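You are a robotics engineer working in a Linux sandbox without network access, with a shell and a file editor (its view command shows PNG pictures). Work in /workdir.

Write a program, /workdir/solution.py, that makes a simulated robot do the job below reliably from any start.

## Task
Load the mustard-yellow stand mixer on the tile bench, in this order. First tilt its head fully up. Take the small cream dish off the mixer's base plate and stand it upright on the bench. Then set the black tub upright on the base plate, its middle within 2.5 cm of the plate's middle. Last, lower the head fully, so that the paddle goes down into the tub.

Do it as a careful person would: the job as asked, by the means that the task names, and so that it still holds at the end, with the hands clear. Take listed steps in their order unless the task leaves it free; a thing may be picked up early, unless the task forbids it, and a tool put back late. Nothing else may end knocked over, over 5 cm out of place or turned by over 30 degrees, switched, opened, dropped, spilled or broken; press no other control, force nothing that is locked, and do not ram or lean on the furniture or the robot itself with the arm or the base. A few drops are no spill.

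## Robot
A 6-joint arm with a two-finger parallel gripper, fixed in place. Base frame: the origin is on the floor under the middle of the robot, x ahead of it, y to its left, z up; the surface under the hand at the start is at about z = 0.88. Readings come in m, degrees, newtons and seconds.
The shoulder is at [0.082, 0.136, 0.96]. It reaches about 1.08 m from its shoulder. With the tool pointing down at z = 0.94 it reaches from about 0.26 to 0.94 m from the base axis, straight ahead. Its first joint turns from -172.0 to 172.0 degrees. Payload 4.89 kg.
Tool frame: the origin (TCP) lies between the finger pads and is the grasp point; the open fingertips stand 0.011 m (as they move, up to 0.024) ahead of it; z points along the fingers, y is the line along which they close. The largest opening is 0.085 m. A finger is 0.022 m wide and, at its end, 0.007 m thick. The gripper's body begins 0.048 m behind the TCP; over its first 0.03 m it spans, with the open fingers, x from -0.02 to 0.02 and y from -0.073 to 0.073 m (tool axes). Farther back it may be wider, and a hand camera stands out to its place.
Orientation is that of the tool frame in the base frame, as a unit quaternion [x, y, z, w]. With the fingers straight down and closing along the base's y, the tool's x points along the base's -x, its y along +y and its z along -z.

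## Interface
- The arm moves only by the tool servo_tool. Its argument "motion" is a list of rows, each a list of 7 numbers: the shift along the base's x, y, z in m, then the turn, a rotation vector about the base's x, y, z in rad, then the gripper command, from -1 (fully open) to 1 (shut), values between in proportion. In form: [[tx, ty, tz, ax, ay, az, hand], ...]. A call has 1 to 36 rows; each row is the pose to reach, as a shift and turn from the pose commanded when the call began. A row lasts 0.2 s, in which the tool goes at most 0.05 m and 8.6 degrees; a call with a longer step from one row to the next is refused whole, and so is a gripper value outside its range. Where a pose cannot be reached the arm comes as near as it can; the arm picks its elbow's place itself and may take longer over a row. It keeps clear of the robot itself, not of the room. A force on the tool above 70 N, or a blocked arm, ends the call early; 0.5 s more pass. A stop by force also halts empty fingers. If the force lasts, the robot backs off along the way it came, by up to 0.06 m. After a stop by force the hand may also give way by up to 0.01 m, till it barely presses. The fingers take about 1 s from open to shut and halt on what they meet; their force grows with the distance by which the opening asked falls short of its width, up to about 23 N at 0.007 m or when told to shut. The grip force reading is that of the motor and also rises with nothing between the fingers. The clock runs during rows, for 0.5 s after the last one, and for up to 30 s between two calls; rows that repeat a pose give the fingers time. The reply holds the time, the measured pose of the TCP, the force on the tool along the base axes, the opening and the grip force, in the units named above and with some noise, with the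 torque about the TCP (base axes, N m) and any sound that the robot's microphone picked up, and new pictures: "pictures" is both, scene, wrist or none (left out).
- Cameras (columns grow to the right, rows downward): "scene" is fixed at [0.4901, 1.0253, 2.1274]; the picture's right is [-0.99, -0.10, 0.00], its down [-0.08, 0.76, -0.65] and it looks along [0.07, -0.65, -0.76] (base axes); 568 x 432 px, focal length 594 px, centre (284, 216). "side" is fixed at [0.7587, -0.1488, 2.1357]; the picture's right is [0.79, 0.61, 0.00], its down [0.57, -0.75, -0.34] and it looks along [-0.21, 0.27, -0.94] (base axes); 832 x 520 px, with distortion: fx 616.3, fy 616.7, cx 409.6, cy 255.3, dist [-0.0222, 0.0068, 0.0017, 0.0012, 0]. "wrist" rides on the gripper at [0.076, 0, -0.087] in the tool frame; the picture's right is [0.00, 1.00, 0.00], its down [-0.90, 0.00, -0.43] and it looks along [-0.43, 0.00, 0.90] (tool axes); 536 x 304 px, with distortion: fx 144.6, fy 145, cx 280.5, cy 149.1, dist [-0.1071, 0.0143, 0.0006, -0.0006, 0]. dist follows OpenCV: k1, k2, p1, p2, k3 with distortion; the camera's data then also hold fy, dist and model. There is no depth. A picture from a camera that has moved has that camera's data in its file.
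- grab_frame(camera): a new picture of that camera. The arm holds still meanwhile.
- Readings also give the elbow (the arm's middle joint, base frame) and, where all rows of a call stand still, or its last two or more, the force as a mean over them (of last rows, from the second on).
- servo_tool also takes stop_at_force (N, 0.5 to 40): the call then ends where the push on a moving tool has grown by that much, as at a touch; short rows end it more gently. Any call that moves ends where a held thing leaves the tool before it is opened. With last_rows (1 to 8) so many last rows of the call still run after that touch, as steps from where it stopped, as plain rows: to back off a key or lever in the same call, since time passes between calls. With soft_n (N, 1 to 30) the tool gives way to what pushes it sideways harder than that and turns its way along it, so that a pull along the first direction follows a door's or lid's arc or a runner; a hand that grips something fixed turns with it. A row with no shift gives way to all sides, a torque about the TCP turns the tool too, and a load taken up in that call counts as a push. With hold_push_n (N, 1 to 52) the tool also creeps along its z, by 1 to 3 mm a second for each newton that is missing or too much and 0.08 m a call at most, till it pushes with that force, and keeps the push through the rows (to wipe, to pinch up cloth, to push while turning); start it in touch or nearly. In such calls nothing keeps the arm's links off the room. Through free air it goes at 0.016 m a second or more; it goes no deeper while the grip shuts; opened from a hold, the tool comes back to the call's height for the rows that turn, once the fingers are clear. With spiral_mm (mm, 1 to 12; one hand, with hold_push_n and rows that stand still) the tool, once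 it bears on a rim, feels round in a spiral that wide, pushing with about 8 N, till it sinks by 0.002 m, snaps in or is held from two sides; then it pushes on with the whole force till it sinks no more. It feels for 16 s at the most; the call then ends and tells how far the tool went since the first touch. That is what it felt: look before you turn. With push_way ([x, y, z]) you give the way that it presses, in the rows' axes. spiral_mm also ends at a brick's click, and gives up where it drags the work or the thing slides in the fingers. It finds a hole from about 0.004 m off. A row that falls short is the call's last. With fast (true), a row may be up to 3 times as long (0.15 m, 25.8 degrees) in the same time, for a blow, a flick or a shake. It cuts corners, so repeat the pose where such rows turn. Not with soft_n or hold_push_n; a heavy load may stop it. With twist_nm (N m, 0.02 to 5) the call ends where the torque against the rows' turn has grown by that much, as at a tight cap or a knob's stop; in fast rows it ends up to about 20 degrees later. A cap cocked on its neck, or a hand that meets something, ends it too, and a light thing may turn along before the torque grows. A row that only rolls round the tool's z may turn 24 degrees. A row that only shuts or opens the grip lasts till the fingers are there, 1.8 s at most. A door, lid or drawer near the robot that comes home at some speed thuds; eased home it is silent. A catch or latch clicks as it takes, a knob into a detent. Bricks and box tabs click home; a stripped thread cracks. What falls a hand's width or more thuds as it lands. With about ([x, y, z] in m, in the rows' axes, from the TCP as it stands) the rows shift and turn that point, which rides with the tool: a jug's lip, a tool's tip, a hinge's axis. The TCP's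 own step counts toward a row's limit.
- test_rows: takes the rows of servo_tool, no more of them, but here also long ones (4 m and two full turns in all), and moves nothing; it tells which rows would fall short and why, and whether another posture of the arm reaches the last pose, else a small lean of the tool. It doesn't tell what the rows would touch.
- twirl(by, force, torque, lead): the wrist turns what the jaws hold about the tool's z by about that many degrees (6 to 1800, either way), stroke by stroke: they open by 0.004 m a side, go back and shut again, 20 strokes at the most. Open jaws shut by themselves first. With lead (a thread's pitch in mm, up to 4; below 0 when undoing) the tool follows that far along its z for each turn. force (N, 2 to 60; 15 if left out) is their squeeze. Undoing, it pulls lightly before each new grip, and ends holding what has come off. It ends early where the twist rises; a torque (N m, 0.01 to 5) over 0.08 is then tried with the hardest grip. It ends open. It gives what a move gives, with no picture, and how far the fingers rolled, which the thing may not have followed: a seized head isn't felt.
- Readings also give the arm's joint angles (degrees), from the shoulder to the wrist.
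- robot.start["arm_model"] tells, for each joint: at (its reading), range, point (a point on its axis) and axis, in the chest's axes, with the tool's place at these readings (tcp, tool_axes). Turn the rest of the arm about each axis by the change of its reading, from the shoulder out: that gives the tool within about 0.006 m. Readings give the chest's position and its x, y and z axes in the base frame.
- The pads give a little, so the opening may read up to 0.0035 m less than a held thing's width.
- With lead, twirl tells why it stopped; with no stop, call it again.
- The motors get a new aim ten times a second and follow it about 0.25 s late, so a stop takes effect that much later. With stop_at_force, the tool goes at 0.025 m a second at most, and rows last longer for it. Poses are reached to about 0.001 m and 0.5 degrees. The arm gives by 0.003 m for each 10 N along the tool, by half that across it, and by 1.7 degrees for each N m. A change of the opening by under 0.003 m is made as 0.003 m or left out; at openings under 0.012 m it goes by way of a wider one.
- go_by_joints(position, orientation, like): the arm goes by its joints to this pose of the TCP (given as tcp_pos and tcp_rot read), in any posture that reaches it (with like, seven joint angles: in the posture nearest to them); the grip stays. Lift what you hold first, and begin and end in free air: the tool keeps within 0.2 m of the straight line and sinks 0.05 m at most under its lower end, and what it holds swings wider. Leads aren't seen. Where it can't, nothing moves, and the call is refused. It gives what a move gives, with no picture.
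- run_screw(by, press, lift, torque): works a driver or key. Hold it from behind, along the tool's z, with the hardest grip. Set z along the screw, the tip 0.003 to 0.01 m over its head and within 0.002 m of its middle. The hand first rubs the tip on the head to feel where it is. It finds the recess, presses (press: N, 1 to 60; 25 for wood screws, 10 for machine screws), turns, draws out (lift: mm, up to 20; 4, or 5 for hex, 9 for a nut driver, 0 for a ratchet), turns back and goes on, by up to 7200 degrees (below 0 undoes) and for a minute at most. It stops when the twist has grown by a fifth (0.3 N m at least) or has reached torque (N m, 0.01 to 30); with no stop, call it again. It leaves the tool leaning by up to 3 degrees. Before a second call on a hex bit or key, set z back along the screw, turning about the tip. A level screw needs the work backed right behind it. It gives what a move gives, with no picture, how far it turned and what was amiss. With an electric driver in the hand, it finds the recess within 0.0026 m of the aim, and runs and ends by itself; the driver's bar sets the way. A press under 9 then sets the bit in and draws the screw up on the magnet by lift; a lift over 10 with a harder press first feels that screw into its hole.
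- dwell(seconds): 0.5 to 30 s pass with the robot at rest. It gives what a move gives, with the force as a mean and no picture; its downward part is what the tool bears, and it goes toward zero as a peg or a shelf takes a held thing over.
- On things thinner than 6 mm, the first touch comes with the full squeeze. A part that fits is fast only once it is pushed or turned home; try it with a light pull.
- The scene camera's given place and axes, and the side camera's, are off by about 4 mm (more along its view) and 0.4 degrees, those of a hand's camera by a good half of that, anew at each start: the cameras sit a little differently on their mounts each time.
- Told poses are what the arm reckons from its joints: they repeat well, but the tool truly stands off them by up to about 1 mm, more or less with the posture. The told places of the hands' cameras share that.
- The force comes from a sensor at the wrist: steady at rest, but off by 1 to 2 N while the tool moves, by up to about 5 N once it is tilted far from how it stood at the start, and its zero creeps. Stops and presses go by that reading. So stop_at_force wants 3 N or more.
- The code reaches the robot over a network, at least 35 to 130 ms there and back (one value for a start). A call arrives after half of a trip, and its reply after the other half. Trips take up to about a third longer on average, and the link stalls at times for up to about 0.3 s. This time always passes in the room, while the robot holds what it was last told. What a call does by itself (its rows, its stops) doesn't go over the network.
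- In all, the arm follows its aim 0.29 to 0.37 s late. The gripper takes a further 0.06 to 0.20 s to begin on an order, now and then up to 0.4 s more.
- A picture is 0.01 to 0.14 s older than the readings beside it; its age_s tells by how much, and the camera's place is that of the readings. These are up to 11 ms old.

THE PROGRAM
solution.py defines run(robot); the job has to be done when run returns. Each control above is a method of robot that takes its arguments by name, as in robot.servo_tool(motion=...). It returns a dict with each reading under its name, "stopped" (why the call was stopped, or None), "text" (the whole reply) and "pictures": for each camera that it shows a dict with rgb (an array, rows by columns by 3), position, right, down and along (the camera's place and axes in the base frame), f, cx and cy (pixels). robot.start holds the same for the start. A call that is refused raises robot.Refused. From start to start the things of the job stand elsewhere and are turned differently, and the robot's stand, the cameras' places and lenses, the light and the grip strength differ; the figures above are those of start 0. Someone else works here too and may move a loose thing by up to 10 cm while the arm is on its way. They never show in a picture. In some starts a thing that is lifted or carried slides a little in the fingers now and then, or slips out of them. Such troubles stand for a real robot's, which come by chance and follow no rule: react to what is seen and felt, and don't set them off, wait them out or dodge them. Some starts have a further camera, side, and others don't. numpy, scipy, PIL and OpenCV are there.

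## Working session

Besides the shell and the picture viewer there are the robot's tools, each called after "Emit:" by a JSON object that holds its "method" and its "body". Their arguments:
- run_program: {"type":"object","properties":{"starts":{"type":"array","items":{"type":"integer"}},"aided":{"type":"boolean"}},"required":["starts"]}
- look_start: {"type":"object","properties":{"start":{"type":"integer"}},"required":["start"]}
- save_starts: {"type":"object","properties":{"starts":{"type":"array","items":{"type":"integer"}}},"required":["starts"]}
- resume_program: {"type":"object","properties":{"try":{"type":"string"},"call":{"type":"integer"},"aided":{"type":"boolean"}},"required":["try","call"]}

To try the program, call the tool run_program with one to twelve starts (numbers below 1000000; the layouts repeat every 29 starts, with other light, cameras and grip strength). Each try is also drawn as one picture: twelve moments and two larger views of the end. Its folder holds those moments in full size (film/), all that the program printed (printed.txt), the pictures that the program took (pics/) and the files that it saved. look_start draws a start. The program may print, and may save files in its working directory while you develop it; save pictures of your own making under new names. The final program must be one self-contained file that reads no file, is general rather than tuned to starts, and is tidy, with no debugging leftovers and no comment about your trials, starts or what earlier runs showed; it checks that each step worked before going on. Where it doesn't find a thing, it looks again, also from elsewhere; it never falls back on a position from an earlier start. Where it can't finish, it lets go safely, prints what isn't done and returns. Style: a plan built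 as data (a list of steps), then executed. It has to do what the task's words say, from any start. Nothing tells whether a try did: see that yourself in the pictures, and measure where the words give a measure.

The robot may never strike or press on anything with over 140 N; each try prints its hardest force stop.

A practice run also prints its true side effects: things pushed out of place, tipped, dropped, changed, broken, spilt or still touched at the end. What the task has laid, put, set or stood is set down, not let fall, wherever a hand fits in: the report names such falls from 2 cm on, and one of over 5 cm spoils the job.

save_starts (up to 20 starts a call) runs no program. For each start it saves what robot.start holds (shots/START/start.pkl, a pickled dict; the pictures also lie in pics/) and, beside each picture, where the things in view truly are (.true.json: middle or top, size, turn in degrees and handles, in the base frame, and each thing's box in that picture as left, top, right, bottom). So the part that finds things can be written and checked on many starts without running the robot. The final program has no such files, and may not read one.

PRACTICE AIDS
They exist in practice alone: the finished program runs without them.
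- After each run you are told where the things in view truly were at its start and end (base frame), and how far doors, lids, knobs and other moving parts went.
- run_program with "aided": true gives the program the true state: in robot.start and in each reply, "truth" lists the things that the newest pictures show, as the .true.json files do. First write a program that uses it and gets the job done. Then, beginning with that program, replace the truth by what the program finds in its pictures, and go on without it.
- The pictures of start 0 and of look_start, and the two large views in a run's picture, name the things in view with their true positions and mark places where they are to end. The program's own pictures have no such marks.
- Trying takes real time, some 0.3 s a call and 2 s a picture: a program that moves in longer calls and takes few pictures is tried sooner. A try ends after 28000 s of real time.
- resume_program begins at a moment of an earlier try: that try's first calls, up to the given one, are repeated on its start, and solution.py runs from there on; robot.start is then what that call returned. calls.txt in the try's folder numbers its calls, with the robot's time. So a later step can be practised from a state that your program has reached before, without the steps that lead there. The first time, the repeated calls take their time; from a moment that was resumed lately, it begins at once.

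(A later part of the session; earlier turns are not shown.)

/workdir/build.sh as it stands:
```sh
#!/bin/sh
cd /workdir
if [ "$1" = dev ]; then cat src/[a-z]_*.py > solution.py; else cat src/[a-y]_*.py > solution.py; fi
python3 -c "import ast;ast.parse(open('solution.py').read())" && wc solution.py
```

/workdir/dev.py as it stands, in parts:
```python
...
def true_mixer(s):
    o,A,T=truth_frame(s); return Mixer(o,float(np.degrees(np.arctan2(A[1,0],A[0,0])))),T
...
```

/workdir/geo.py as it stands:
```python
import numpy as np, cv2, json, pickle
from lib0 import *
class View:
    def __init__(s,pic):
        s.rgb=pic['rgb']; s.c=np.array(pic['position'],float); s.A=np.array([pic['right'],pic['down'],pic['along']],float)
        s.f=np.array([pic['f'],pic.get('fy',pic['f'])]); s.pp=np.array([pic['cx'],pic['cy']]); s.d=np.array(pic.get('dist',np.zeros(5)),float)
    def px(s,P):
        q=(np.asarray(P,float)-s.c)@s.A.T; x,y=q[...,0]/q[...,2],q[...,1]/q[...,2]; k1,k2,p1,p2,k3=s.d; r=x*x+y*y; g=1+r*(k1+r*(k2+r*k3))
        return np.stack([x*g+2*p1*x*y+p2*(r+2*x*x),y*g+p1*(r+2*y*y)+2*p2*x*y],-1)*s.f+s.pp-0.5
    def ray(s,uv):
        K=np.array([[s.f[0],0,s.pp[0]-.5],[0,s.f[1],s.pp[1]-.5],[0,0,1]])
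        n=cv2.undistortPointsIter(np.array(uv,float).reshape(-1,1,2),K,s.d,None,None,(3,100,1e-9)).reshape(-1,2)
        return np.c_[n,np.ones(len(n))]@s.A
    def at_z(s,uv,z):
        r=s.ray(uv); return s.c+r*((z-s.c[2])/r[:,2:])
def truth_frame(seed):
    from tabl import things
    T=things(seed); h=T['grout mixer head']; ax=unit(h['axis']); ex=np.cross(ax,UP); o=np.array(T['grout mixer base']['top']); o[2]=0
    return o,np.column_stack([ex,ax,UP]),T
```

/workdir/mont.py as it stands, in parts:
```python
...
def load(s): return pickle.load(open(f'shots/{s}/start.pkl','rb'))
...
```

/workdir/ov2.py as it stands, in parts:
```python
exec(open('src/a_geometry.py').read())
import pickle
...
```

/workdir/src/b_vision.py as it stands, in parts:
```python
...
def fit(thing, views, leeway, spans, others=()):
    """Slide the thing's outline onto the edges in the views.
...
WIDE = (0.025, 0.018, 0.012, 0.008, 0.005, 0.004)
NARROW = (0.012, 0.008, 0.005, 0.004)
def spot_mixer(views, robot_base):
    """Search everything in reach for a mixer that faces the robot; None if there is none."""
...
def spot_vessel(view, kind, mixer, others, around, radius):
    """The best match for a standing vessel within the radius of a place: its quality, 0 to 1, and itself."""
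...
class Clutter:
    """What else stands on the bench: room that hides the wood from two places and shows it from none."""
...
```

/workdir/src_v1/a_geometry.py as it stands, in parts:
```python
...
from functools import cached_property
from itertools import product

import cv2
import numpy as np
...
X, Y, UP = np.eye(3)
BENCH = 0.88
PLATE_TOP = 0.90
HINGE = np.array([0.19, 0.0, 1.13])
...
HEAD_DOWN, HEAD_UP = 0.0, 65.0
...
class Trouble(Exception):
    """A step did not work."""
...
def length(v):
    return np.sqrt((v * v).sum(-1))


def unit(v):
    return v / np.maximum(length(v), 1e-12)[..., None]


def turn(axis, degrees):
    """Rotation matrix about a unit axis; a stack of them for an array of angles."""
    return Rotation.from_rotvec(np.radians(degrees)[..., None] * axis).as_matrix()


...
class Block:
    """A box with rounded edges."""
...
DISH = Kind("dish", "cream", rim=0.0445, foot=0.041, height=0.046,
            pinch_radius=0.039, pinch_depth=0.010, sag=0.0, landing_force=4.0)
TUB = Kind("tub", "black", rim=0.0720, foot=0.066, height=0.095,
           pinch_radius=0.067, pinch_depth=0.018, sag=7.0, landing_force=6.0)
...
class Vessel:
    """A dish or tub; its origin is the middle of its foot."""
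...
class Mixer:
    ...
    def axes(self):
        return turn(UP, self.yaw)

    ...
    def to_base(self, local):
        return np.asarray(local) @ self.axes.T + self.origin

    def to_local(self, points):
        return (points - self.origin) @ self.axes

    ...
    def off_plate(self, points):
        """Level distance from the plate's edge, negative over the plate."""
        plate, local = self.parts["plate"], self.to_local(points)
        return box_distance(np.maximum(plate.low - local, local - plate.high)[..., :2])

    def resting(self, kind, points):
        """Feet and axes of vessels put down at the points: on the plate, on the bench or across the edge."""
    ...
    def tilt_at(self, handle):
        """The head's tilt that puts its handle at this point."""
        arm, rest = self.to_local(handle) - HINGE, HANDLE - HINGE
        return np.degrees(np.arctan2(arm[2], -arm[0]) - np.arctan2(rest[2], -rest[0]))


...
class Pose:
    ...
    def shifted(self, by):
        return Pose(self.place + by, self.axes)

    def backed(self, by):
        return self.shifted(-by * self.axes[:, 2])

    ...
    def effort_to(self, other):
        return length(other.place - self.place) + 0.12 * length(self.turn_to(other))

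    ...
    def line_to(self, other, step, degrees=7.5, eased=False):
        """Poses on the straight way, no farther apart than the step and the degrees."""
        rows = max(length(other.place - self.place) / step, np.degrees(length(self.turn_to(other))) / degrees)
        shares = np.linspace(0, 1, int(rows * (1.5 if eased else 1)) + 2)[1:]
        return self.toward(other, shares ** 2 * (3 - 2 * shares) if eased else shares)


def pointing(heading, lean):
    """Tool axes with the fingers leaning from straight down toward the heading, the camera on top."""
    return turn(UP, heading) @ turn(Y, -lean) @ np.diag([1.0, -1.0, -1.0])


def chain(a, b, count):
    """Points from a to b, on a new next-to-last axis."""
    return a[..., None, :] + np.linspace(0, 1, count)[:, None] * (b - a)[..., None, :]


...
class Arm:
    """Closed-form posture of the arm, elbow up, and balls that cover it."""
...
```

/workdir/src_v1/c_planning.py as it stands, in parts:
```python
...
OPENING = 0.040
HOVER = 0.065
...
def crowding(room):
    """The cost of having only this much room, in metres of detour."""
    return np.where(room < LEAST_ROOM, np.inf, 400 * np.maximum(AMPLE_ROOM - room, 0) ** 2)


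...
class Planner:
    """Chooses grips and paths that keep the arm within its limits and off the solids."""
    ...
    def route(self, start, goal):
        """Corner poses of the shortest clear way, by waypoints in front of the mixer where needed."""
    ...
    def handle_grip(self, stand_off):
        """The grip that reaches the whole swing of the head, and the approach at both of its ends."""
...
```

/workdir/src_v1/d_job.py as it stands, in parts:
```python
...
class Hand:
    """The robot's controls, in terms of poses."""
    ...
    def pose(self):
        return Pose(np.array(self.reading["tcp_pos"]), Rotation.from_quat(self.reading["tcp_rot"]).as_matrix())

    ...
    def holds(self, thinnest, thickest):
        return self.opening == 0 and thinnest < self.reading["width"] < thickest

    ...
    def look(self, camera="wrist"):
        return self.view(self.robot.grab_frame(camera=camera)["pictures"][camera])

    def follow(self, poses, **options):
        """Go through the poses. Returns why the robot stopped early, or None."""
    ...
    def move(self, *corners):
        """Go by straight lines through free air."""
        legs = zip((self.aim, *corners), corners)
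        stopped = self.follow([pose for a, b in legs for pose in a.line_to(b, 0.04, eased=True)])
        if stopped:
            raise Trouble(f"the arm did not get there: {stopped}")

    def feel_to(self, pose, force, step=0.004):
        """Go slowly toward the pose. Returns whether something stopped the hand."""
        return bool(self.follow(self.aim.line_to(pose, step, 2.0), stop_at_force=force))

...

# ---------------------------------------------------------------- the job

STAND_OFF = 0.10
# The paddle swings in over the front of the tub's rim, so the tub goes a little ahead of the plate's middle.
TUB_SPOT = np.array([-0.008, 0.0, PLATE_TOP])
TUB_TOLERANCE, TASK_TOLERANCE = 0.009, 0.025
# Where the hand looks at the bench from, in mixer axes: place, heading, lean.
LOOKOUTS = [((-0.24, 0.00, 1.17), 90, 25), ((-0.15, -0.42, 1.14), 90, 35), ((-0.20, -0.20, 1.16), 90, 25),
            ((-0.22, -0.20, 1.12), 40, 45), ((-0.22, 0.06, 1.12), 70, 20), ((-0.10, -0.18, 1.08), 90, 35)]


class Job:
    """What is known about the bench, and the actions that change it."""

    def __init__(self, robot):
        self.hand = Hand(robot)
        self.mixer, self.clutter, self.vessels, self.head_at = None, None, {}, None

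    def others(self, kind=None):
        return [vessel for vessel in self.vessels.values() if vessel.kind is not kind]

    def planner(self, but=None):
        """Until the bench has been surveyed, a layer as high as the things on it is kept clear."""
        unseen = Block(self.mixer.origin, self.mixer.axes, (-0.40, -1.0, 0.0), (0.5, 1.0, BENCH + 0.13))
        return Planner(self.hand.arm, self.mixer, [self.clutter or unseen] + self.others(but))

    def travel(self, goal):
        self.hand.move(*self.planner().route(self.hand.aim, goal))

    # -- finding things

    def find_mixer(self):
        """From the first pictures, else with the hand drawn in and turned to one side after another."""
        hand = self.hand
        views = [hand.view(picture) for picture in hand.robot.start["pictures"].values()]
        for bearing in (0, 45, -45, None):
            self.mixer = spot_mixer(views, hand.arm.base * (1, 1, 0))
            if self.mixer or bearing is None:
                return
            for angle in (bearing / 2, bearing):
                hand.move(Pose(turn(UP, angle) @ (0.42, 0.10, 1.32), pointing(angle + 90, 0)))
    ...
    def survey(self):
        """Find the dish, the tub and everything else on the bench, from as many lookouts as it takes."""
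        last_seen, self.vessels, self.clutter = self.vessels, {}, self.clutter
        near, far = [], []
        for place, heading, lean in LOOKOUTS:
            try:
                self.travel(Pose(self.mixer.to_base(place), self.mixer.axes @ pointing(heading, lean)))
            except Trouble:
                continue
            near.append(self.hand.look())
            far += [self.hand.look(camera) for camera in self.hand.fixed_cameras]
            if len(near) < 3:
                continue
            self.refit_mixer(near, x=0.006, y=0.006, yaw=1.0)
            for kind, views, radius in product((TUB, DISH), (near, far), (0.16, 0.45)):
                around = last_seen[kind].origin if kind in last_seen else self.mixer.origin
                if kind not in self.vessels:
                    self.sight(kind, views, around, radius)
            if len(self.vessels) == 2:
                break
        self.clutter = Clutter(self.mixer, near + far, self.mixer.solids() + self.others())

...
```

```bash
cd /workdir && python3 - <<'EOF'
s=open('src/d_job.py').read()
head=s[:s.index("# ---------------------------------------------------------------- the job")]
new='''# ---------------------------------------------------------------- the job

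STAND_OFF = 0.10
NEARBY = 0.13
ON_HANDLE, ON_RIM = (0.010, 0.022), (0.002, 0.022)
# The paddle swings in over the front of the tub's rim, so the tub goes a little ahead of the plate's middle.
TUB_SPOT = np.array([-0.009, 0.0, PLATE_TOP])
TUB_TOLERANCE, TASK_TOLERANCE = 0.009, 0.025
# Where the hand looks at the bench from, in mixer axes: place, heading, lean.
LOOKOUTS = [((-0.24, 0.00, 1.17), 90, 25), ((-0.15, -0.42, 1.14), 90, 35), ((-0.20, -0.20, 1.16), 90, 25),
            ((-0.22, -0.20, 1.12), 40, 45), ((-0.22, 0.06, 1.12), 70, 20), ((-0.10, -0.18, 1.08), 90, 35)]


class Job:
    """What is known about the bench, and the actions that change it."""

    def __init__(self, robot):
        self.hand = Hand(robot)
        self.mixer = self.clutter = self.head_at = None
        self.vessels, self.last_places = {}, {}

    def others(self, kind=None):
        return [vessel for vessel in self.vessels.values() if vessel.kind is not kind]

    def planner(self, but=None):
        """While a vessel's place is unknown, a layer as high as the things on the bench is kept clear."""
        solids = self.others(but) + ([self.clutter] if self.clutter else [])
        if not self.bench_is_surveyed():
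            solids.append(Block(self.mixer.origin, self.mixer.axes, (-0.40, -1.0, 0.0), (0.5, 1.0, BENCH + 0.13)))
        return Planner(self.hand.arm, self.mixer, solids)

    def travel(self, goal):
        self.hand.move(*self.planner().route(self.hand.aim, goal))

    # -- finding things

    def find_mixer(self):
        """From the first pictures, else with the hand drawn in and turned to one side after another."""
        hand, base = self.hand, self.hand.arm.base * (1, 1, 0)
        self.mixer = spot_mixer([hand.view(picture) for picture in hand.robot.start["pictures"].values()], base)
        for bearing in (0, 35, 0, -35):
            if self.mixer:
                return
            hand.move(Pose(base + turn(UP, bearing) @ (0.40, -0.07, 1.34), pointing(bearing + 90, 0)))
            self.mixer = spot_mixer([hand.look(camera) for camera in ["wrist"] + hand.fixed_cameras], base)
        if not self.mixer:
            raise Trouble("the mixer is nowhere to be seen")

    def refit_mixer(self, views, **leeway):
        """Returns whether the views show the mixer well enough to correct its place by them."""
        mixer, share, matched = fit(self.mixer, views, leeway, NARROW, self.others())
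        if share > 0.4 and matched > 0.25:
            self.mixer = mixer
        return self.mixer is mixer

    def search(self, kind, views, around, radii, least_quality):
        """The vessel where the views show it best near a place; None if they don't show it that well."""
        matches = [spot_vessel(view, kind, self.mixer, self.others(kind), around, radius)
                   for view, radius in product(views, radii)]
        quality, vessel = max(matches, key=lambda match: match[0], default=(0, None))
        return vessel if quality > least_quality else None

    def survey(self):
        """Find the dish, the tub and everything else on the bench, from as many lookouts as it takes."""
        near, far = [], []
        for place, heading, lean in LOOKOUTS:
            try:
                self.travel(Pose(self.mixer.to_base(place), self.mixer.axes @ pointing(heading, lean)))
            except Trouble:
                continue
            near.append(self.hand.look())
            far += [self.hand.look(camera) for camera in self.hand.fixed_cameras]
            if len(near) < 3:
                continue
            self.refit_mixer(near, x=0.006, y=0.006, yaw=1.0)
            self.vessels = {}
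            for kind in (TUB, DISH):
                around = self.last_places.get(kind, self.mixer.origin)
                vessel = self.search(kind, near, around, (0.16, 0.45), 0.4) or self.search(kind, far, around, (0.45,), 0.4)
                if vessel:
                    self.vessels[kind] = vessel
            if self.bench_is_surveyed():
                self.clutter = Clutter(self.mixer, near + far, self.mixer.solids() + self.others())
                return
        raise Trouble("the dish and the tub are not both to be seen")

    def measure(self, kind, view):
        """Update the vessel's place from a close view, or forget it if it is not there. Returns how far it moved."""
        before = self.vessels[kind].origin
        vessel = self.search(kind, [view], before, (NEARBY,), 0.3)
        if not vessel:
            self.last_places[kind] = self.vessels.pop(kind).origin
            raise Trouble(f"the {kind.name} is not where it was")
        self.vessels[kind] = vessel
        return length(vessel.origin - before)

    def glance(self, kind, view):
        """Update the vessel's place only if the view plainly shows it elsewhere. Returns whether it does."""
        before = self.vessels[kind].origin
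        vessel = self.search(kind, [view], before, (NEARBY,), 0.5)
        has_moved = vessel is not None and length(vessel.origin - before) > 0.015
        if has_moved:
            self.vessels[kind] = vessel
        return has_moved

    # -- the head

    def face_handle(self, grip):
        """Stand off in front of the handle and measure the mixer from there. Returns the view."""
        leeway = dict(x=0.02, y=0.02, yaw=3.0, tilt=8.0)
        for _ in range(3):
            self.travel(grip.pose(self.mixer, self.mixer.tilt).backed(STAND_OFF))
            before, view = self.mixer, self.hand.look()
            guesses = [replace(before, tilt=tilt) for tilt in (before.tilt, *np.linspace(HEAD_DOWN, HEAD_UP, 4))]
            fits = [fit(guess, [view], leeway, WIDE, self.others()) for guess in guesses]
            self.mixer = max(fits, key=lambda result: result[2])[0]
            if not self.refit_mixer([view], **leeway):
                self.mixer = before
                raise Trouble("the mixer is not seen from in front of its handle")
            if grip.pose(self.mixer, self.mixer.tilt).backed(STAND_OFF).effort_to(self.hand.aim) < 0.012:
                break
        return view

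    def pull_handle(self, grip, goal, rest_force):
        """Follow the handle's arc, yielding across it, and creep on until the head is felt to meet its stop."""
        hand, mixer, tilt = self.hand, self.mixer, self.mixer.tilt
        way, give = np.sign(goal - (HEAD_UP + HEAD_DOWN) / 2), np.zeros(3)
        drag, limit, longest_stride = 15.0, 40.0, 4.0
        while way * (goal - tilt) > -4.0:
            free_arc = way * (goal - tilt) - 2.5
            creeping = free_arc < 0.1
            stride = 0.6 if creeping else min(free_arc, longest_stride)
            tilts = np.linspace(tilt, tilt + way * stride, int(stride / 0.9) + 2)[1:]
            stopped = hand.follow([grip.pose(mixer, t).shifted(give) for t in tilts], stop_at_force=limit)
            tilt = tilts[-1]
            self.mixer = replace(mixer, tilt=mixer.tilt_at(hand.pose.place))
            if not hand.holds(*ON_HANDLE):
                raise Trouble("the handle slipped out of the fingers")
            if stopped:
                raise Trouble(f"the head was held up: {stopped}")
            force = hand.force - rest_force
            along = way * unit(np.cross(mixer.axes[:, 1], hand.pose.place - mixer.to_base(HINGE)))
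            push = -force @ along
            if not creeping:
                drag, limit, longest_stride = push, 20.0, 8.0
                give = np.clip(give + 0.00015 * (force + push * along), -0.008, 0.008)
            elif push > drag + 8.0:
                return
        raise Trouble("the head's stop was not felt")

    def swing_head(self, grip, goal):
        """From in front of the handle: take it, swing the head to its stop, let go and look. Returns the view."""
        hand, self.head_at = self.hand, None
        hand.move(grip.pose(self.mixer, self.mixer.tilt).backed(0.04))
        rest_force = hand.force
        try:
            if hand.feel_to(grip.pose(self.mixer, self.mixer.tilt), 6.0):
                raise Trouble("the fingers met something on the way to the handle")
            hand.grip(0)
            if not hand.holds(*ON_HANDLE):
                raise Trouble("the fingers missed the handle")
            self.pull_handle(grip, goal, rest_force)
        finally:
            hand.grip(OPENING)
            hand.move(hand.pose.backed(STAND_OFF))
        view = hand.look()
        if not self.refit_mixer([view], x=0.004, y=0.004, yaw=1.0, tilt=5.0) or abs(self.mixer.tilt - goal) > 2.5:
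            raise Trouble("the head is not seen at its stop")
        self.mixer, self.head_at = replace(self.mixer, tilt=goal), goal
        return view

    def raise_head(self):
        grip = self.planner().handle_grip(STAND_OFF)
        self.face_handle(grip)
        self.swing_head(grip, HEAD_UP)

    def lower_head(self):
        grip = self.planner().handle_grip(STAND_OFF)
        view = self.face_handle(grip)
        if any([self.glance(kind, view) for kind in (TUB, DISH)]):
            raise Trouble("something was moved meanwhile")
        view = self.swing_head(grip, HEAD_DOWN)
        for kind in (TUB, DISH):
            self.glance(kind, view)

    # -- the dish and the tub

    def hover_over(self, kind, spots):
        """Bring the fingers over the rim, following the vessel until two looks agree on where it is."""
        carry, drift = None, np.inf
        for _ in range(8):
            if drift > 0.012:
                carry, drift = self.planner(kind).carry(self.hand.aim, self.vessels[kind], spots()), 0.0
            self.travel(carry.pinch.pose(self.vessels[kind]).shifted(HOVER * UP))
            view = self.hand.look()
            moved = self.measure(kind, view)
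            if self.glance(DISH if kind is TUB else TUB, view):
                moved = np.inf
            if moved < 0.004:
                return carry
            drift += moved
        raise Trouble(f"the {kind.name} does not stand still")

    def bring(self, kind, carry):
        """Lift the pinched vessel, take it along and land it; where it is held up, land it there."""
        hand, poses = self.hand, carry.poses(self.mixer, self.vessels[kind])
        stopped = hand.follow(hand.aim.line_to(poses[0], 0.008, 2.5, eased=True))
        stopped = stopped or hand.follow(poses[1:], stop_at_force=7.0)
        middle = hand.pose.place + carry.pinch.side * kind.pinch_radius * hand.pose.axes[:, 1]
        self.vessels[kind] = Vessel(kind, *self.mixer.resting(kind, middle))
        if not hand.holds(*ON_RIM):
            raise Trouble(f"the {kind.name} slipped out of the fingers")
        lowest = BENCH + kind.height - kind.pinch_depth - 0.012
        if not hand.feel_to(hand.aim.shifted((lowest - hand.aim.place[2]) * UP), kind.landing_force, 0.0025):
            raise Trouble(f"the {kind.name} was not felt to land")
        if stopped:
            raise Trouble(f"the {kind.name} did not get there: {stopped}")

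    def move_vessel(self, kind, spots):
        """Take the vessel to the easiest of the spots and measure where it then stands, however that went."""
        hand, carry = self.hand, self.hover_over(kind, spots)
        try:
            if hand.feel_to(carry.pinch.pose(self.vessels[kind]), 5.0) or self.measure(kind, hand.look()) > 0.008:
                raise Trouble(f"the fingers are not astride the {kind.name}'s rim")
            hand.grip(0)
            if not hand.holds(*ON_RIM):
                raise Trouble(f"the fingers missed the {kind.name}")
            self.bring(kind, carry)
        finally:
            hand.grip(OPENING)
            hand.move(hand.pose.shifted(HOVER * UP))
            if kind in self.vessels:
                view = hand.look()
                self.refit_mixer([view], x=0.003, y=0.003, yaw=0.5)
                self.measure(kind, view)

    def dish_spots(self):
        """Bare places on the bench near the plate, out of the tub's way, with their costs."""
        places = self.clutter.cells[..., 0, :]
        x, y, _ = np.moveaxis(self.mixer.to_local(places), -1, 0)
        tubs_way = chain(self.vessels[TUB].origin, self.mixer.to_base(TUB_SPOT), 12)
        off_way = length((places[..., None, :] - tubs_way)[..., :2]).min(-1) - TUB.rim - 0.015
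        room = np.min([self.clutter.bare_round, self.mixer.off_plate(places), off_way], 0)
        costs = length(places - self.vessels[DISH].origin) + crowding(room - DISH.rim - 0.005)
        costs[(x < -0.30) | (x > 0.09) | (y > 0.18)] = np.inf
        spots = []
        while len(spots) < 4 and np.isfinite(costs.min()):
            best = np.unravel_index(costs.argmin(), costs.shape)
            spots.append((costs[best], places[best]))
            costs[length(places - places[best]) < 0.06] = np.inf
        return spots

    def clear_dish(self):
        self.move_vessel(DISH, self.dish_spots)

    def load_tub(self):
        self.move_vessel(TUB, lambda: [(0.0, self.mixer.to_base(TUB_SPOT))])

    # -- what has to hold

    def tub_miss(self, spot):
        return length(self.mixer.to_local(self.vessels[TUB].origin) - spot)

    def mixer_is_found(self):
        return self.mixer is not None

    def head_is_up(self):
        return self.head_at == HEAD_UP

    def bench_is_surveyed(self):
        return DISH in self.vessels and TUB in self.vessels

    def dish_is_on_bench(self):
        return self.mixer.off_plate(self.vessels[DISH].origin) > DISH.rim

    def tub_is_under_paddle(self):
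        return self.tub_miss(TUB_SPOT) < TUB_TOLERANCE

    def mixer_is_loaded(self):
        return self.head_at == HEAD_DOWN and self.dish_is_on_bench() and self.tub_miss(PLATE_TOP * UP) < TASK_TOLERANCE


# ---------------------------------------------------------------- the plan

@dataclass(frozen=True)
class Step:
    words: str
    act: Callable
    is_done: Callable
    tries: int


PLAN = [
    Step("find the mixer", Job.find_mixer, Job.mixer_is_found, tries=2),
    Step("tilt the head fully up", Job.raise_head, Job.head_is_up, tries=5),
    Step("find the dish and the tub", Job.survey, Job.bench_is_surveyed, tries=5),
    Step("stand the dish on the bench", Job.clear_dish, Job.dish_is_on_bench, tries=8),
    Step("set the tub on the plate", Job.load_tub, Job.tub_is_under_paddle, tries=8),
    Step("lower the head into the tub", Job.lower_head, Job.mixer_is_loaded, tries=4),
]


def run(robot):
    """Work at the first step that does not hold until the last one does."""
    job, tries_left = Job(robot), {step: step.tries for step in PLAN}
    while not PLAN[-1].is_done(job):
        step = next(step for step in PLAN if not step.is_done(job))
        if not tries_left[step]:
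            print("Not done:", "; ".join(later.words for later in PLAN[PLAN.index(step):]))
            return
        tries_left[step] -= 1
        try:
            step.act(job)
        except Trouble as trouble:
            print(f"Trying to {step.words}: {trouble}")
    print("The mixer is loaded.")
'''
open('src/d_job.py','w').write(head+new)
a=open('src/a_geometry.py').read()
a=a.replace("from itertools import product\n","from itertools import product\nfrom typing import Callable\n")
open('src/a_geometry.py','w').write(a)
EOF
cat > t10.py <<'EOF'
from dev import *
for s in range(29):
    d=load(s); arm=Arm(d); m,T=true_mixer(s); base=arm.base*(1,1,0)
    P=Planner(arm,m,[Block(m.origin,m.axes,(-0.40,-1.0,0.0),(0.5,1.0,BENCH+0.13))])
    a=Pose(np.array(d['tcp_pos']),Rotation.from_quat(d['tcp_rot']).as_matrix()); out=[round(float(P.room([a])[0])*1000)]
    for b in (0,35,0,-35,0):
        g=Pose(base + turn(UP, b) @ (0.40, -0.07, 1.34), pointing(b + 90, 0))
        out.append(round(P.room(a.line_to(g,0.02,4)).min()*1000)); a=g
    print(s,np.round(d['tcp_pos'],2),np.round(d['tcp_rot'],2),np.round(arm.base,2),np.round(m.origin[:2],2),round(m.yaw),out)
EOF
python3 t10.py
```

```text
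0 [0.51 0.06 1.23] [-0.  1.  0.  0.] [0.06 0.   0.96] [0.7  0.28] 0 [137, 105, 109, 105, 48, 50]
1 [0.5  0.06 1.23] [0. 1. 0. 0.] [0.06 0.   0.96] [0.7  0.28] 0 [138, 105, 110, 105, 48, 50]
2 [0.51 0.12 1.23] [0. 1. 0. 0.] [0.06 0.   0.96] [0.7  0.38] 0 [142, 105, 109, 105, 48, 50]
3 [0.51 0.1  1.23] [0. 1. 0. 0.] [ 0.06 -0.    0.96] [0.7  0.33] 0 [139, 104, 109, 104, 47, 50]
4 [0.51 0.17 1.23] [0. 1. 0. 0.] [0.06 0.   0.96] [ 0.69 -0.3 ] -45 [148, 136, 124, 124, 144, 150]
5 [0.51 0.17 1.23] [0. 1. 0. 0.] [0.06 0.   0.96] [ 0.69 -0.3 ] -45 [149, 136, 124, 124, 144, 150]
6 [0.51 0.06 1.23] [0. 1. 0. 0.] [0.06 0.   0.96] [0.7  0.28] 0 [138, 105, 110, 105, 48, 50]
7 [0.51 0.21 1.23] [0. 1. 0. 0.] [ 0.06 -0.    0.96] [ 0.76 -0.23] -45 [156, 135, 124, 124, 144, 149]
8 [0.51 0.16 1.23] [0. 1. 0. 0.] [0.06 0.   0.96] [0.75 0.48] 0 [147, 136, 124, 124, 98, 100]
9 [0.51 0.08 1.23] [0. 1. 0. 0.] [0.06 0.   0.96] [0.75 0.33] 0 [138, 138, 124, 124, 98, 100]
10 [0.38 0.18 1.23] [0. 1. 0. 0.] [0.06 0.   0.96] [ 0.73 -0.26] -45 [81, 85, 124, 124, 144, 150]
11 [0.51 0.13 1.23] [0. 1. 0. 0.] [0.06 0.   0.96] [0.7  0.38] 0 [142, 105, 109, 105, 48, 50]
12 [0.51 0.14 1.23] [-0.  1.  0.  0.] [0.06 0.   0.96] [ 0.69 -0.3 ] -45 [144, 137, 124, 124, 144, 150]
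13 [0.5  0.03 1.23] [0. 1. 0. 0.] [0.06 0.   0.96] [ 0.8  -0.19] -45 [139, 139, 124, 124, 144, 150]
14 [0.51 0.17 1.23] [0. 1. 0. 0.] [ 0.06 -0.    0.96] [0.65 0.43] 0 [105, 55, 60, 55, -2, 0]
15 [0.38 0.2  1.23] [0. 1. 0. 0.] [0.06 0.   0.96] [ 0.76 -0.23] -45 [76, 79, 124, 124, 144, 150]
16 [0.38 0.19 1.23] [0. 1. 0. 0.] [0.06 0.   0.96] [0.3  0.76] 45 [77, 81, 109, 107, 102, 102]
17 [0.51 0.16 1.23] [0. 1. 0. 0.] [0.06 0.   0.96] [ 0.69 -0.3 ] -45 [147, 136, 124, 124, 144, 150]
18 [0.5  0.03 1.23] [0. 1. 0. 0.] [0.06 0.   0.96] [ 0.87 -0.19] -45 [138, 139, 124, 124, 146, 150]
19 [0.5  0.05 1.23] [0. 1. 0. 0.] [0.06 0.   0.96] [0.7  0.28] 0 [138, 105, 110, 105, 48, 50]
20 [0.51 0.1  1.23] [0. 1. 0. 0.] [0.06 0.   0.96] [0.8  0.38] 0 [139, 138, 124, 124, 146, 150]
21 [0.51 0.15 1.23] [0. 1. 0. 0.] [ 0.06 -0.    0.96] [ 0.69 -0.3 ] -45 [145, 137, 124, 124, 144, 149]
22 [0.51 0.17 1.23] [-0.  1.  0.  0.] [0.06 0.   0.96] [ 0.69 -0.3 ] -45 [149, 136, 124, 124, 144, 150]
23 [0.51 0.15 1.23] [ 0.  1. -0. -0.] [ 0.06 -0.    0.96] [ 0.69 -0.3 ] -45 [146, 137, 124, 124, 144, 149]
24 [0.38 0.19 1.23] [0. 1. 0. 0.] [0.06 0.   0.96] [0.3  0.76] 45 [77, 81, 108, 107, 102, 102]
25 [0.51 0.16 1.23] [0. 1. 0. 0.] [0.06 0.   0.96] [ 0.69 -0.3 ] -45 [147, 136, 124, 124, 144, 149]
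26 [0.51 0.17 1.23] [-0.  1. -0.  0.] [ 0.06 -0.    0.96] [ 0.76 -0.3 ] -45 [149, 136, 124, 124, 146, 150]
27 [0.38 0.2  1.23] [0. 1. 0. 0.] [0.06 0.   0.96] [ 0.76 -0.23] -45 [77, 80, 124, 124, 144, 150]
28 [0.51 0.18 1.23] [ 0.  1. -0.  0.] [0.06 0.   0.96] [ 0.76 -0.3 ] -45 [151, 136, 124, 124, 146, 150]
```

```bash
cd /workdir && python3 - <<'EOF'
s=open('src/d_job.py').read()
def rep(a,b):
    global s
    assert s.count(a)==1,a
    s=s.replace(a,b)
rep("for bearing in (0, 35, 0, -35):","for bearing in (0, 30, 0, -20):")
rep("(0.40, -0.07, 1.34)","(0.36, -0.07, 1.34)")
rep(s[s.index("    def search(self"):s.index("    def survey(self")],'''    def search(self, kind, views, around, radius, least_quality):
        """The vessel where the views show it best near a place; None if they don't show it that well."""
        matches = [spot_vessel(view, kind, self.mixer, self.others(kind), around, radius) for view in views]
        quality, vessel = max(matches, key=lambda match: match[0], default=(0, None))
        return vessel if quality > least_quality else None

''')
rep('''            for kind in (TUB, DISH):
                around = self.last_places.get(kind, self.mixer.origin)
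                vessel = self.search(kind, near, around, (0.16, 0.45), 0.4) or self.search(kind, far, around, (0.45,), 0.4)
                if vessel:
                    self.vessels[kind] = vessel
''','''            for kind, views, radius in product((TUB, DISH), (near, far), (0.16, 0.45)):
                around = self.last_places.get(kind, self.mixer.origin)
                if kind not in self.vessels and (vessel := self.search(kind, views, around, radius, 0.4)):
                    self.vessels[kind] = vessel
''')
rep('''        near, far = [], []
''','''        self.last_places.update({kind: vessel.origin for kind, vessel in self.vessels.items()})
        near, far = [], []
''')
rep("before, (NEARBY,), 0.3)","before, NEARBY, 0.3)")
rep(s[s.index("    def glance(self"):s.index("    # -- the head")],'''    def glance(self, view, but=None):
        """Update the places of vessels that the view plainly shows elsewhere. Returns whether there are any."""
        moved = {}
        for before in self.others(but):
            vessel = self.search(before.kind, [view], before.origin, NEARBY, 0.5)
            if vessel and length(vessel.origin - before.origin) > 0.015:
                moved[vessel.kind] = vessel
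        self.vessels.update(moved)
        return bool(moved)

''')
rep('''        view = self.face_handle(grip)
        if any([self.glance(kind, view) for kind in (TUB, DISH)]):
            raise Trouble("something was moved meanwhile")
        view = self.swing_head(grip, HEAD_DOWN)
        for kind in (TUB, DISH):
            self.glance(kind, view)
''','''        if self.glance(self.face_handle(grip)):
            raise Trouble("the dish or the tub has moved")
        self.glance(self.swing_head(grip, HEAD_DOWN))
''')
rep('''            if self.glance(DISH if kind is TUB else TUB, view):
''','''            if self.glance(view, but=kind):
''')
open('src/d_job.py','w').write(s)
t=open('t10.py').read().replace("(0,35,0,-35,0)","(0,30,0,-20,0)").replace("0.40, -0.07","0.36, -0.07"); open('t10.py','w').write(t)
EOF
python3 t10.py | awk '{print $1, $(NF-5),$(NF-4),$(NF-3),$(NF-2),$(NF-1),$NF}' | sed -n '1p;11p;15p;17p'; python3 --version; ./build.sh dev; python3 -m pyflakes solution.py 2>&1 | head
```

```text
0 [137, 98, 103, 98, 63, 67]
10 [81, 85, 115, 119, 160, 158]
14 [105, 48, 53, 48, 13, 17]
16 [77, 80, 107, 105, 102, 102]
Python 3.13.15
 1146  6778 57035 solution.py
python3.13: No module named pyflakes
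```

Emit:
{"method": "run_program", "body": {"starts": [117,119,123,125,126,129,131,140], "aided": true}}

```text
start 117: the program ran to its end; ended at 167 s after 83 calls; force stops 0; side effects: none; picture: runs/009_start117/film.png
truly, at the start (base frame, m): grout mixer head middle [0.758, 0.28, 1.175], turned to -0.0 degrees (shut 0.0, open 65.0); ramekin middle [0.7, 0.28, 0.923], turned 180.0 degrees; tile bench top top [0.65, -0.18, 0.88], turned -90.0 degrees; grout tub middle [0.406, 0.315, 0.928], turned 77.0 degrees; grout mixer base top [0.7, 0.28, 0.9], turned -90.0 degrees; water measuring cup middle [0.42, 0.124, 0.935], turned 180.0 degrees; wall tile middle [0.82, -0.046, 1.364], turned -91.0 degrees; grout sponge middle [0.64, 0.0, 0.903]; wall tile middle [0.821, -0.046, 1.372], turned -90.0 degrees; wall tile middle [0.819, -0.047, 1.38], turned -89.0 degrees; mixing paddle middle [0.7, 0.28, 1.011], turned to -0.0 degrees (shut 0.0, open 360.0); wall tile middle [0.821, -0.048, 1.388], turned -89.0 degrees; wall tile middle [0.82, -0.048, 1.396], turned -89.0 degrees; marked green tile middle [0.4, -0.16, 0.884], turned -90.0 degrees; wall tile middle [0.82, -0.219, 1.364], turned -91.0 degrees; grout mixer switch middle [0.86, 0.232, 1.024], turned to -0.0 degrees (shut 0.0, open 48.0)
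truly, at the end (base frame, m): grout mixer head middle [0.758, 0.28, 1.175], turned to -0.0 degrees (shut 0.0, open 65.0); ramekin middle [0.765, 0.086, 0.903], turned 172.0 degrees; tile bench top top [0.65, -0.18, 0.88], turned -90.0 degrees; grout tub middle [0.692, 0.282, 0.948], turned 29.0 degrees; grout mixer base top [0.7, 0.28, 0.9], turned -90.0 degrees; mixing paddle middle [0.7, 0.28, 1.011], turned to -0.0 degrees (shut 0.0, open 360.0); water measuring cup middle [0.42, 0.124, 0.935], turned 180.0 degrees; grout mixer switch middle [0.86, 0.232, 1.024], turned to -0.0 degrees (shut 0.0, open 48.0); grout sponge middle [0.64, 0.0, 0.903]
truly, parts that move: grout mixer head turns from 0 (shut) to 65 (open) degrees: -0 at the start, -0 to 65 on the way, -0 at the end; mixing paddle turns from 0 (shut) to 360 (open) degrees: -0 at the start, -0 to -0 on the way, -0 at the end; grout mixer switch turns from 0 (shut) to 48 (open) degrees: -0 at the start, -0 to -0 on the way, -0 at the end; scoring carriage slides from 0 (shut) to 300 (open) mm: 0 at the start, 0 to 0 on the way, 0 at the end
The mixer is loaded.

start 119: the program ran to its end; ended at 221 s after 127 calls; force stops 0; side effects: none; picture: runs/009_start119/film.png
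truly, at the start (base frame, m): grout mixer head middle [0.758, 0.33, 1.175], turned to -0.0 degrees (shut 0.0, open 65.0); ramekin middle [0.7, 0.33, 0.923], turned 180.0 degrees; tile bench top top [0.65, -0.13, 0.88], turned -90.0 degrees; grout tub middle [0.512, 0.505, 0.928], turned 8.0 degrees; grout mixer base top [0.7, 0.33, 0.9], turned -90.0 degrees; water measuring cup middle [0.42, 0.239, 0.935], turned 180.0 degrees; wall tile middle [0.82, 0.004, 1.364], turned -91.0 degrees; wall tile middle [0.821, 0.004, 1.372], turned -90.0 degrees; grout sponge middle [0.64, 0.05, 0.903]; wall tile middle [0.819, 0.003, 1.38], turned -89.0 degrees; wall tile middle [0.821, 0.002, 1.388], turned -89.0 degrees; wall tile middle [0.82, 0.002, 1.396], turned -89.0 degrees; mixing paddle middle [0.7, 0.33, 1.011], turned to -0.0 degrees (shut 0.0, open 360.0); marked green tile middle [0.4, -0.11, 0.884], turned -90.0 degrees; wall tile middle [0.82, -0.169, 1.364], turned -91.0 degrees; wall tile middle [0.823, -0.167, 1.372], turned -89.0 degrees
truly, at the end (base frame, m): grout mixer head middle [0.758, 0.33, 1.175], turned to -0.0 degrees (shut 0.0, open 65.0); ramekin middle [0.774, 0.135, 0.903], turned 173.0 degrees; tile bench top top [0.65, -0.13, 0.88], turned -90.0 degrees; grout tub middle [0.69, 0.332, 0.948], turned -21.0 degrees; grout mixer base top [0.7, 0.33, 0.9], turned -90.0 degrees; mixing paddle middle [0.7, 0.33, 1.011], turned to -0.0 degrees (shut 0.0, open 360.0); water measuring cup middle [0.42, 0.239, 0.935], turned 180.0 degrees; grout mixer switch middle [0.86, 0.282, 1.024], turned to -0.0 degrees (shut 0.0, open 48.0); grout sponge middle [0.64, 0.05, 0.903]
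truly, parts that move: grout mixer head turns from 0 (shut) to 65 (open) degrees: -0 at the start, -0 to 65 on the way, -0 at the end; mixing paddle turns from 0 (shut) to 360 (open) degrees: -0 at the start, -0 to -0 on the way, -0 at the end; grout mixer switch turns from 0 (shut) to 48 (open) degrees: -0 at the start, -0 to -0 on the way, -0 at the end; scoring carriage slides from 0 (shut) to 300 (open) mm: 0 at the start, 0 to 0 on the way, 0 at the end; kitchen scale tare button slides from 0 (shut) to 2 (open) mm: -0 at the start, -0 to -0 on the way, -0 at the end; vice jaw slides from 0 (shut) to 80 (open) mm: -0 at the start, -0 to -0 on the way, -0 at the end
Trying to set the tub on the plate: the fingers are not astride the tub's rim
Trying to set the tub on the plate: the fingers are not astride the tub's rim
Trying to set the tub on the plate: the fingers are not astride the tub's rim
Trying to set the tub on the plate: the fingers are not astride the tub's rim
The mixer is loaded.

start 123: the program ran to its end; ended at 167 s after 85 calls; force stops 0; side effects: none; picture: runs/009_start123/film.png
truly, at the start (base frame, m): grout mixer head middle [0.804, -0.267, 1.175], turned to -0.0 degrees (shut 0.0, open 65.0); ramekin middle [0.764, -0.226, 0.923], turned 135.0 degrees; tile bench top top [0.403, -0.516, 0.88], turned -135.0 degrees; grout tub middle [0.503, -0.066, 0.928], turned -74.0 degrees; grout mixer base top [0.764, -0.226, 0.9], turned -135.0 degrees
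truly, at the end (base frame, m): grout mixer head middle [0.804, -0.267, 1.175], turned to -0.0 degrees (shut 0.0, open 65.0); ramekin middle [0.73, 0.01, 0.903], turned 145.0 degrees; tile bench top top [0.403, -0.516, 0.88], turned -135.0 degrees; grout tub middle [0.757, -0.219, 0.948], turned -120.0 degrees; grout mixer base top [0.764, -0.226, 0.9], turned -135.0 degrees; mixing paddle middle [0.764, -0.226, 1.011], turned to -0.0 degrees (shut 0.0, open 360.0); water measuring cup middle [0.379, -0.215, 0.935], turned 135.0 degrees; grout mixer switch middle [0.843, -0.373, 1.024], turned to -0.0 degrees (shut 0.0, open 48.0); grout sponge middle [0.523, -0.382, 0.903]
truly, parts that move: grout mixer head turns from 0 (shut) to 65 (open) degrees: -0 at the start, -0 to 65 on the way, -0 at the end; mixing paddle turns from 0 (shut) to 360 (open) degrees: -0 at the start, -0 to -0 on the way, -0 at the end; grout mixer switch turns from 0 (shut) to 48 (open) degrees: -0 at the start, -0 to -0 on the way, -0 at the end; scoring carriage slides from 0 (shut) to 300 (open) mm: 0 at the start, 0 to 0 on the way, 0 at the end; kitchen scale tare button slides from 0 (shut) to 2 (open) mm: -0 at the start, -0 to -0 on the way, -0 at the end; vice jaw slides from 0 (shut) to 80 (open) mm: -0 at the start, -0 to -0 on the way, -0 at the end; vice screw bar turns from 0 (shut) to 200 (open) degrees: -0 at the start, -0 to -0 on the way, -0 at the end
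The mixer is loaded.

start 125: the program ran to its end; ended at 164 s after 84 calls; force stops 0; side effects: none; picture: runs/009_start125/film.png
truly, at the start (base frame, m): grout mixer head middle [0.808, 0.33, 1.175], turned to -0.0 degrees (shut 0.0, open 65.0); ramekin middle [0.75, 0.33, 0.923], turned 180.0 degrees; tile bench top top [0.7, -0.13, 0.88], turned -90.0 degrees; grout tub middle [0.523, 0.329, 0.928], turned 153.0 degrees; grout mixer base top [0.75, 0.33, 0.9], turned -90.0 degrees; water measuring cup middle [0.47, 0.155, 0.935], turned 180.0 degrees; grout sponge middle [0.69, 0.05, 0.903]; wall tile middle [0.87, 0.004, 1.364], turned -91.0 degrees; marked green tile middle [0.45, -0.11, 0.884], turned -90.0 degrees; wall tile middle [0.871, 0.004, 1.372], turned -90.0 degrees; wall tile middle [0.869, 0.003, 1.38], turned -89.0 degrees; wall tile middle [0.871, 0.002, 1.388], turned -89.0 degrees; wall tile middle [0.87, 0.002, 1.396], turned -89.0 degrees; mixing paddle middle [0.75, 0.33, 1.011], turned to -0.0 degrees (shut 0.0, open 360.0); scoring carriage middle [0.55, -0.305, 1.011], slid to 0.0 (shut 0.0, open 0.3)
truly, at the end (base frame, m): grout mixer head middle [0.808, 0.33, 1.175], turned to -0.0 degrees (shut 0.0, open 65.0); ramekin middle [0.831, 0.13, 0.903], turned 179.0 degrees; tile bench top top [0.7, -0.13, 0.88], turned -90.0 degrees; grout tub middle [0.741, 0.328, 0.948], turned 123.0 degrees; grout mixer base top [0.75, 0.33, 0.9], turned -90.0 degrees; mixing paddle middle [0.75, 0.33, 1.011], turned to -0.0 degrees (shut 0.0, open 360.0); water measuring cup middle [0.47, 0.155, 0.935], turned 180.0 degrees; grout mixer switch middle [0.91, 0.282, 1.024], turned to -0.0 degrees (shut 0.0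, open 48.0); grout sponge middle [0.69, 0.05, 0.903]
truly, parts that move: grout mixer head turns from 0 (shut) to 65 (open) degrees: -0 at the start, -0 to 65 on the way, -0 at the end; mixing paddle turns from 0 (shut) to 360 (open) degrees: -0 at the start, -0 to -0 on the way, -0 at the end; scoring carriage slides from 0 (shut) to 300 (open) mm: 0 at the start, 0 to 0 on the way, 0 at the end; grout mixer switch turns from 0 (shut) to 48 (open) degrees: -0 at the start, -0 to -0 on the way, -0 at the end; kitchen scale tare button slides from 0 (shut) to 2 (open) mm: -0 at the start, -0 to -0 on the way, -0 at the end
The mixer is loaded.

start 126: the program ran to its end; ended at 167 s after 85 calls; force stops 0; side effects: none; picture: runs/009_start126/film.png
truly, at the start (base frame, m): grout mixer head middle [0.769, -0.302, 1.175], turned to -0.0 degrees (shut 0.0, open 65.0); ramekin middle [0.728, -0.262, 0.923], turned 135.0 degrees; tile bench top top [0.368, -0.552, 0.88], turned -135.0 degrees; grout tub middle [0.565, 0.008, 0.928], turned -159.0 degrees; grout mixer base top [0.728, -0.262, 0.9], turned -135.0 degrees
truly, at the end (base frame, m): grout mixer head middle [0.769, -0.302, 1.175], turned to -0.0 degrees (shut 0.0, open 65.0); ramekin middle [0.635, -0.449, 0.903], turned 129.0 degrees; tile bench top top [0.368, -0.552, 0.88], turned -135.0 degrees; grout tub middle [0.726, -0.256, 0.948], turned -175.0 degrees; grout mixer base top [0.728, -0.262, 0.9], turned -135.0 degrees; mixing paddle middle [0.728, -0.262, 1.011], turned to -0.0 degrees (shut 0.0, open 360.0); water measuring cup middle [0.401, -0.193, 0.935], turned 135.0 degrees; grout mixer switch middle [0.808, -0.409, 1.024], turned to -0.0 degrees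 (shut 0.0, open 48.0); grout sponge middle [0.488, -0.417, 0.903]
truly, parts that move: grout mixer head turns from 0 (shut) to 65 (open) degrees: -0 at the start, -0 to 65 on the way, -0 at the end; mixing paddle turns from 0 (shut) to 360 (open) degrees: -0 at the start, -0 to -0 on the way, -0 at the end; grout mixer switch turns from 0 (shut) to 48 (open) degrees: -0 at the start, -0 to -0 on the way, -0 at the end; scoring carriage slides from 0 (shut) to 300 (open) mm: 0 at the start, 0 to 0 on the way, 0 at the end; kitchen scale tare button slides from 0 (shut) to 2 (open) mm: -0 at the start, -0 to -0 on the way, -0 at the end
The mixer is loaded.

start 129: the program ran to its end; ended at 163 s after 84 calls; force stops 0; side effects: none; picture: runs/009_start129/film.png
truly, at the start (base frame, m): grout mixer head middle [0.84, -0.232, 1.175], turned to -0.0 degrees (shut 0.0, open 65.0); ramekin middle [0.799, -0.191, 0.923], turned 135.0 degrees; tile bench top top [0.438, -0.481, 0.88], turned -135.0 degrees; grout tub middle [0.634, 0.124, 0.928], turned -140.0 degrees; grout mixer base top [0.799, -0.191, 0.9], turned -135.0 degrees; water measuring cup middle [0.411, -0.183, 0.935], turned 135.0 degrees; mixing paddle middle [0.799, -0.191, 1.011], turned to -0.0 degrees (shut 0.0, open 360.0)
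truly, at the end (base frame, m): grout mixer head middle [0.84, -0.232, 1.175], turned to -0.0 degrees (shut 0.0, open 65.0); ramekin middle [0.712, -0.385, 0.903], turned 125.0 degrees; tile bench top top [0.438, -0.481, 0.88], turned -135.0 degrees; grout tub middle [0.785, -0.185, 0.948], turned -168.0 degrees; grout mixer base top [0.799, -0.191, 0.9], turned -135.0 degrees; mixing paddle middle [0.799, -0.191, 1.011], turned to -0.0 degrees (shut 0.0, open 360.0); water measuring cup middle [0.411, -0.183, 0.935], turned 135.0 degrees; grout mixer switch middle [0.878, -0.338, 1.024], turned to -0.0 degrees (shut 0.0, open 48.0); grout sponge middle [0.559, -0.347, 0.903]
truly, parts that move: grout mixer head turns from 0 (shut) to 65 (open) degrees: -0 at the start, -0 to 65 on the way, -0 at the end; mixing paddle turns from 0 (shut) to 360 (open) degrees: -0 at the start, -0 to -0 on the way, -0 at the end; grout mixer switch turns from 0 (shut) to 48 (open) degrees: -0 at the start, -0 to -0 on the way, -0 at the end; scoring carriage slides from 0 (shut) to 300 (open) mm: 0 at the start, 0 to 0 on the way, 0 at the end; kitchen scale tare button slides from 0 (shut) to 2 (open) mm: -0 at the start, -0 to -0 on the way, -0 at the end; vice jaw slides from 0 (shut) to 80 (open) mm: -0 at the start, -0 to -0 on the way, -0 at the end; vice screw bar turns from 0 (shut) to 200 (open) degrees: -0 at the start, -0 to -0 on the way, -0 at the end
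The mixer is loaded.

start 131: the program ran to its end; ended at 173 s after 85 calls; force stops 0; side effects: none; picture: runs/009_start131/film.png
truly, at the start (base frame, m): grout mixer head middle [0.804, -0.267, 1.175], turned to -0.0 degrees (shut 0.0, open 65.0); ramekin middle [0.764, -0.226, 0.923], turned 135.0 degrees; tile bench top top [0.403, -0.516, 0.88], turned -135.0 degrees; grout tub middle [0.658, 0.105, 0.928], turned -121.0 degrees; grout mixer base top [0.764, -0.226, 0.9], turned -135.0 degrees
truly, at the end (base frame, m): grout mixer head middle [0.804, -0.267, 1.175], turned to -0.0 degrees (shut 0.0, open 65.0); ramekin middle [0.685, -0.423, 0.903], turned 116.0 degrees; tile bench top top [0.403, -0.516, 0.88], turned -135.0 degrees; grout tub middle [0.763, -0.219, 0.948], turned -139.0 degrees; grout mixer base top [0.764, -0.226, 0.9], turned -135.0 degrees; mixing paddle middle [0.764, -0.226, 1.011], turned to -0.0 degrees (shut 0.0, open 360.0); water measuring cup middle [0.459, -0.218, 0.935], turned 135.0 degrees; grout mixer switch middle [0.843, -0.373, 1.024], turned to -0.0 degrees (shut 0.0, open 48.0); grout sponge middle [0.523, -0.382, 0.903]
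truly, parts that move: grout mixer head turns from 0 (shut) to 65 (open) degrees: -0 at the start, -0 to 65 on the way, -0 at the end; mixing paddle turns from 0 (shut) to 360 (open) degrees: -0 at the start, -0 to -0 on the way, -0 at the end; grout mixer switch turns from 0 (shut) to 48 (open) degrees: -0 at the start, -0 to -0 on the way, -0 at the end; scoring carriage slides from 0 (shut) to 300 (open) mm: 0 at the start, 0 to 0 on the way, 0 at the end; kitchen scale tare button slides from 0 (shut) to 2 (open) mm: -0 at the start, -0 to -0 on the way, -0 at the end; vice jaw slides from 0 (shut) to 80 (open) mm: -0 at the start, -0 to -0 on the way, -0 at the end; vice screw bar turns from 0 (shut) to 200 (open) degrees: -0 at the start, -0 to -0 on the way, -0 at the end
The mixer is loaded.

start 140: the program ran to its end; ended at 162 s after 85 calls; force stops 0; side effects: none; picture: runs/009_start140/film.png
truly, at the start (base frame, m): grout mixer head middle [0.338, 0.804, 1.175], turned to -0.0 degrees (shut 0.0, open 65.0); ramekin middle [0.297, 0.764, 0.923], turned -135.0 degrees; tile bench top top [0.587, 0.403, 0.88], turned -45.0 degrees; grout tub middle [0.05, 0.709, 0.928], turned 63.0 degrees; grout mixer base top [0.297, 0.764, 0.9], turned -45.0 degrees; scoring carriage middle [0.605, 0.173, 1.011], slid to 0.0 (shut 0.0, open 0.3); marked green tile middle [0.396, 0.24, 0.884], turned -45.0 degrees; sprung stem of the scoring wheel middle [0.605, 0.173, 0.948], slid to -0.0 (shut 0.0, open 0.004)
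truly, at the end (base frame, m): grout mixer head middle [0.338, 0.804, 1.175], turned to -0.0 degrees (shut 0.0, open 65.0); ramekin middle [0.302, 0.534, 0.903], turned -107.0 degrees; tile bench top top [0.587, 0.403, 0.88], turned -45.0 degrees; grout tub middle [0.288, 0.754, 0.948], turned 46.0 degrees; grout mixer base top [0.297, 0.764, 0.9], turned -45.0 degrees; mixing paddle middle [0.297, 0.764, 1.011], turned to -0.0 degrees (shut 0.0, open 360.0); water measuring cup middle [0.174, 0.491, 0.935], turned -135.0 degrees; grout mixer switch middle [0.444, 0.843, 1.024], turned to -0.0 degrees (shut 0.0, open 48.0); grout sponge middle [0.453, 0.523, 0.903]
truly, parts that move: grout mixer head turns from 0 (shut) to 65 (open) degrees: -0 at the start, -0 to 65 on the way, -0 at the end; scoring carriage slides from 0 (shut) to 300 (open) mm: 0 at the start, 0 to 0 on the way, 0 at the end; sprung stem of the scoring wheel slides from 0 (shut) to 4 (open) mm: -0 at the start, -0 to -0 on the way, -0 at the end; mixing paddle turns from 0 (shut) to 360 (open) degrees: -0 at the start, -0 to -0 on the way, -0 at the end; grout mixer switch turns from 0 (shut) to 48 (open) degrees: -0 at the start, -0 to -0 on the way, -0 at the end; kitchen scale tare button slides from 0 (shut) to 2 (open) mm: -0 at the start, -0 to -0 on the way, -0 at the end
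The mixer is loaded.
```

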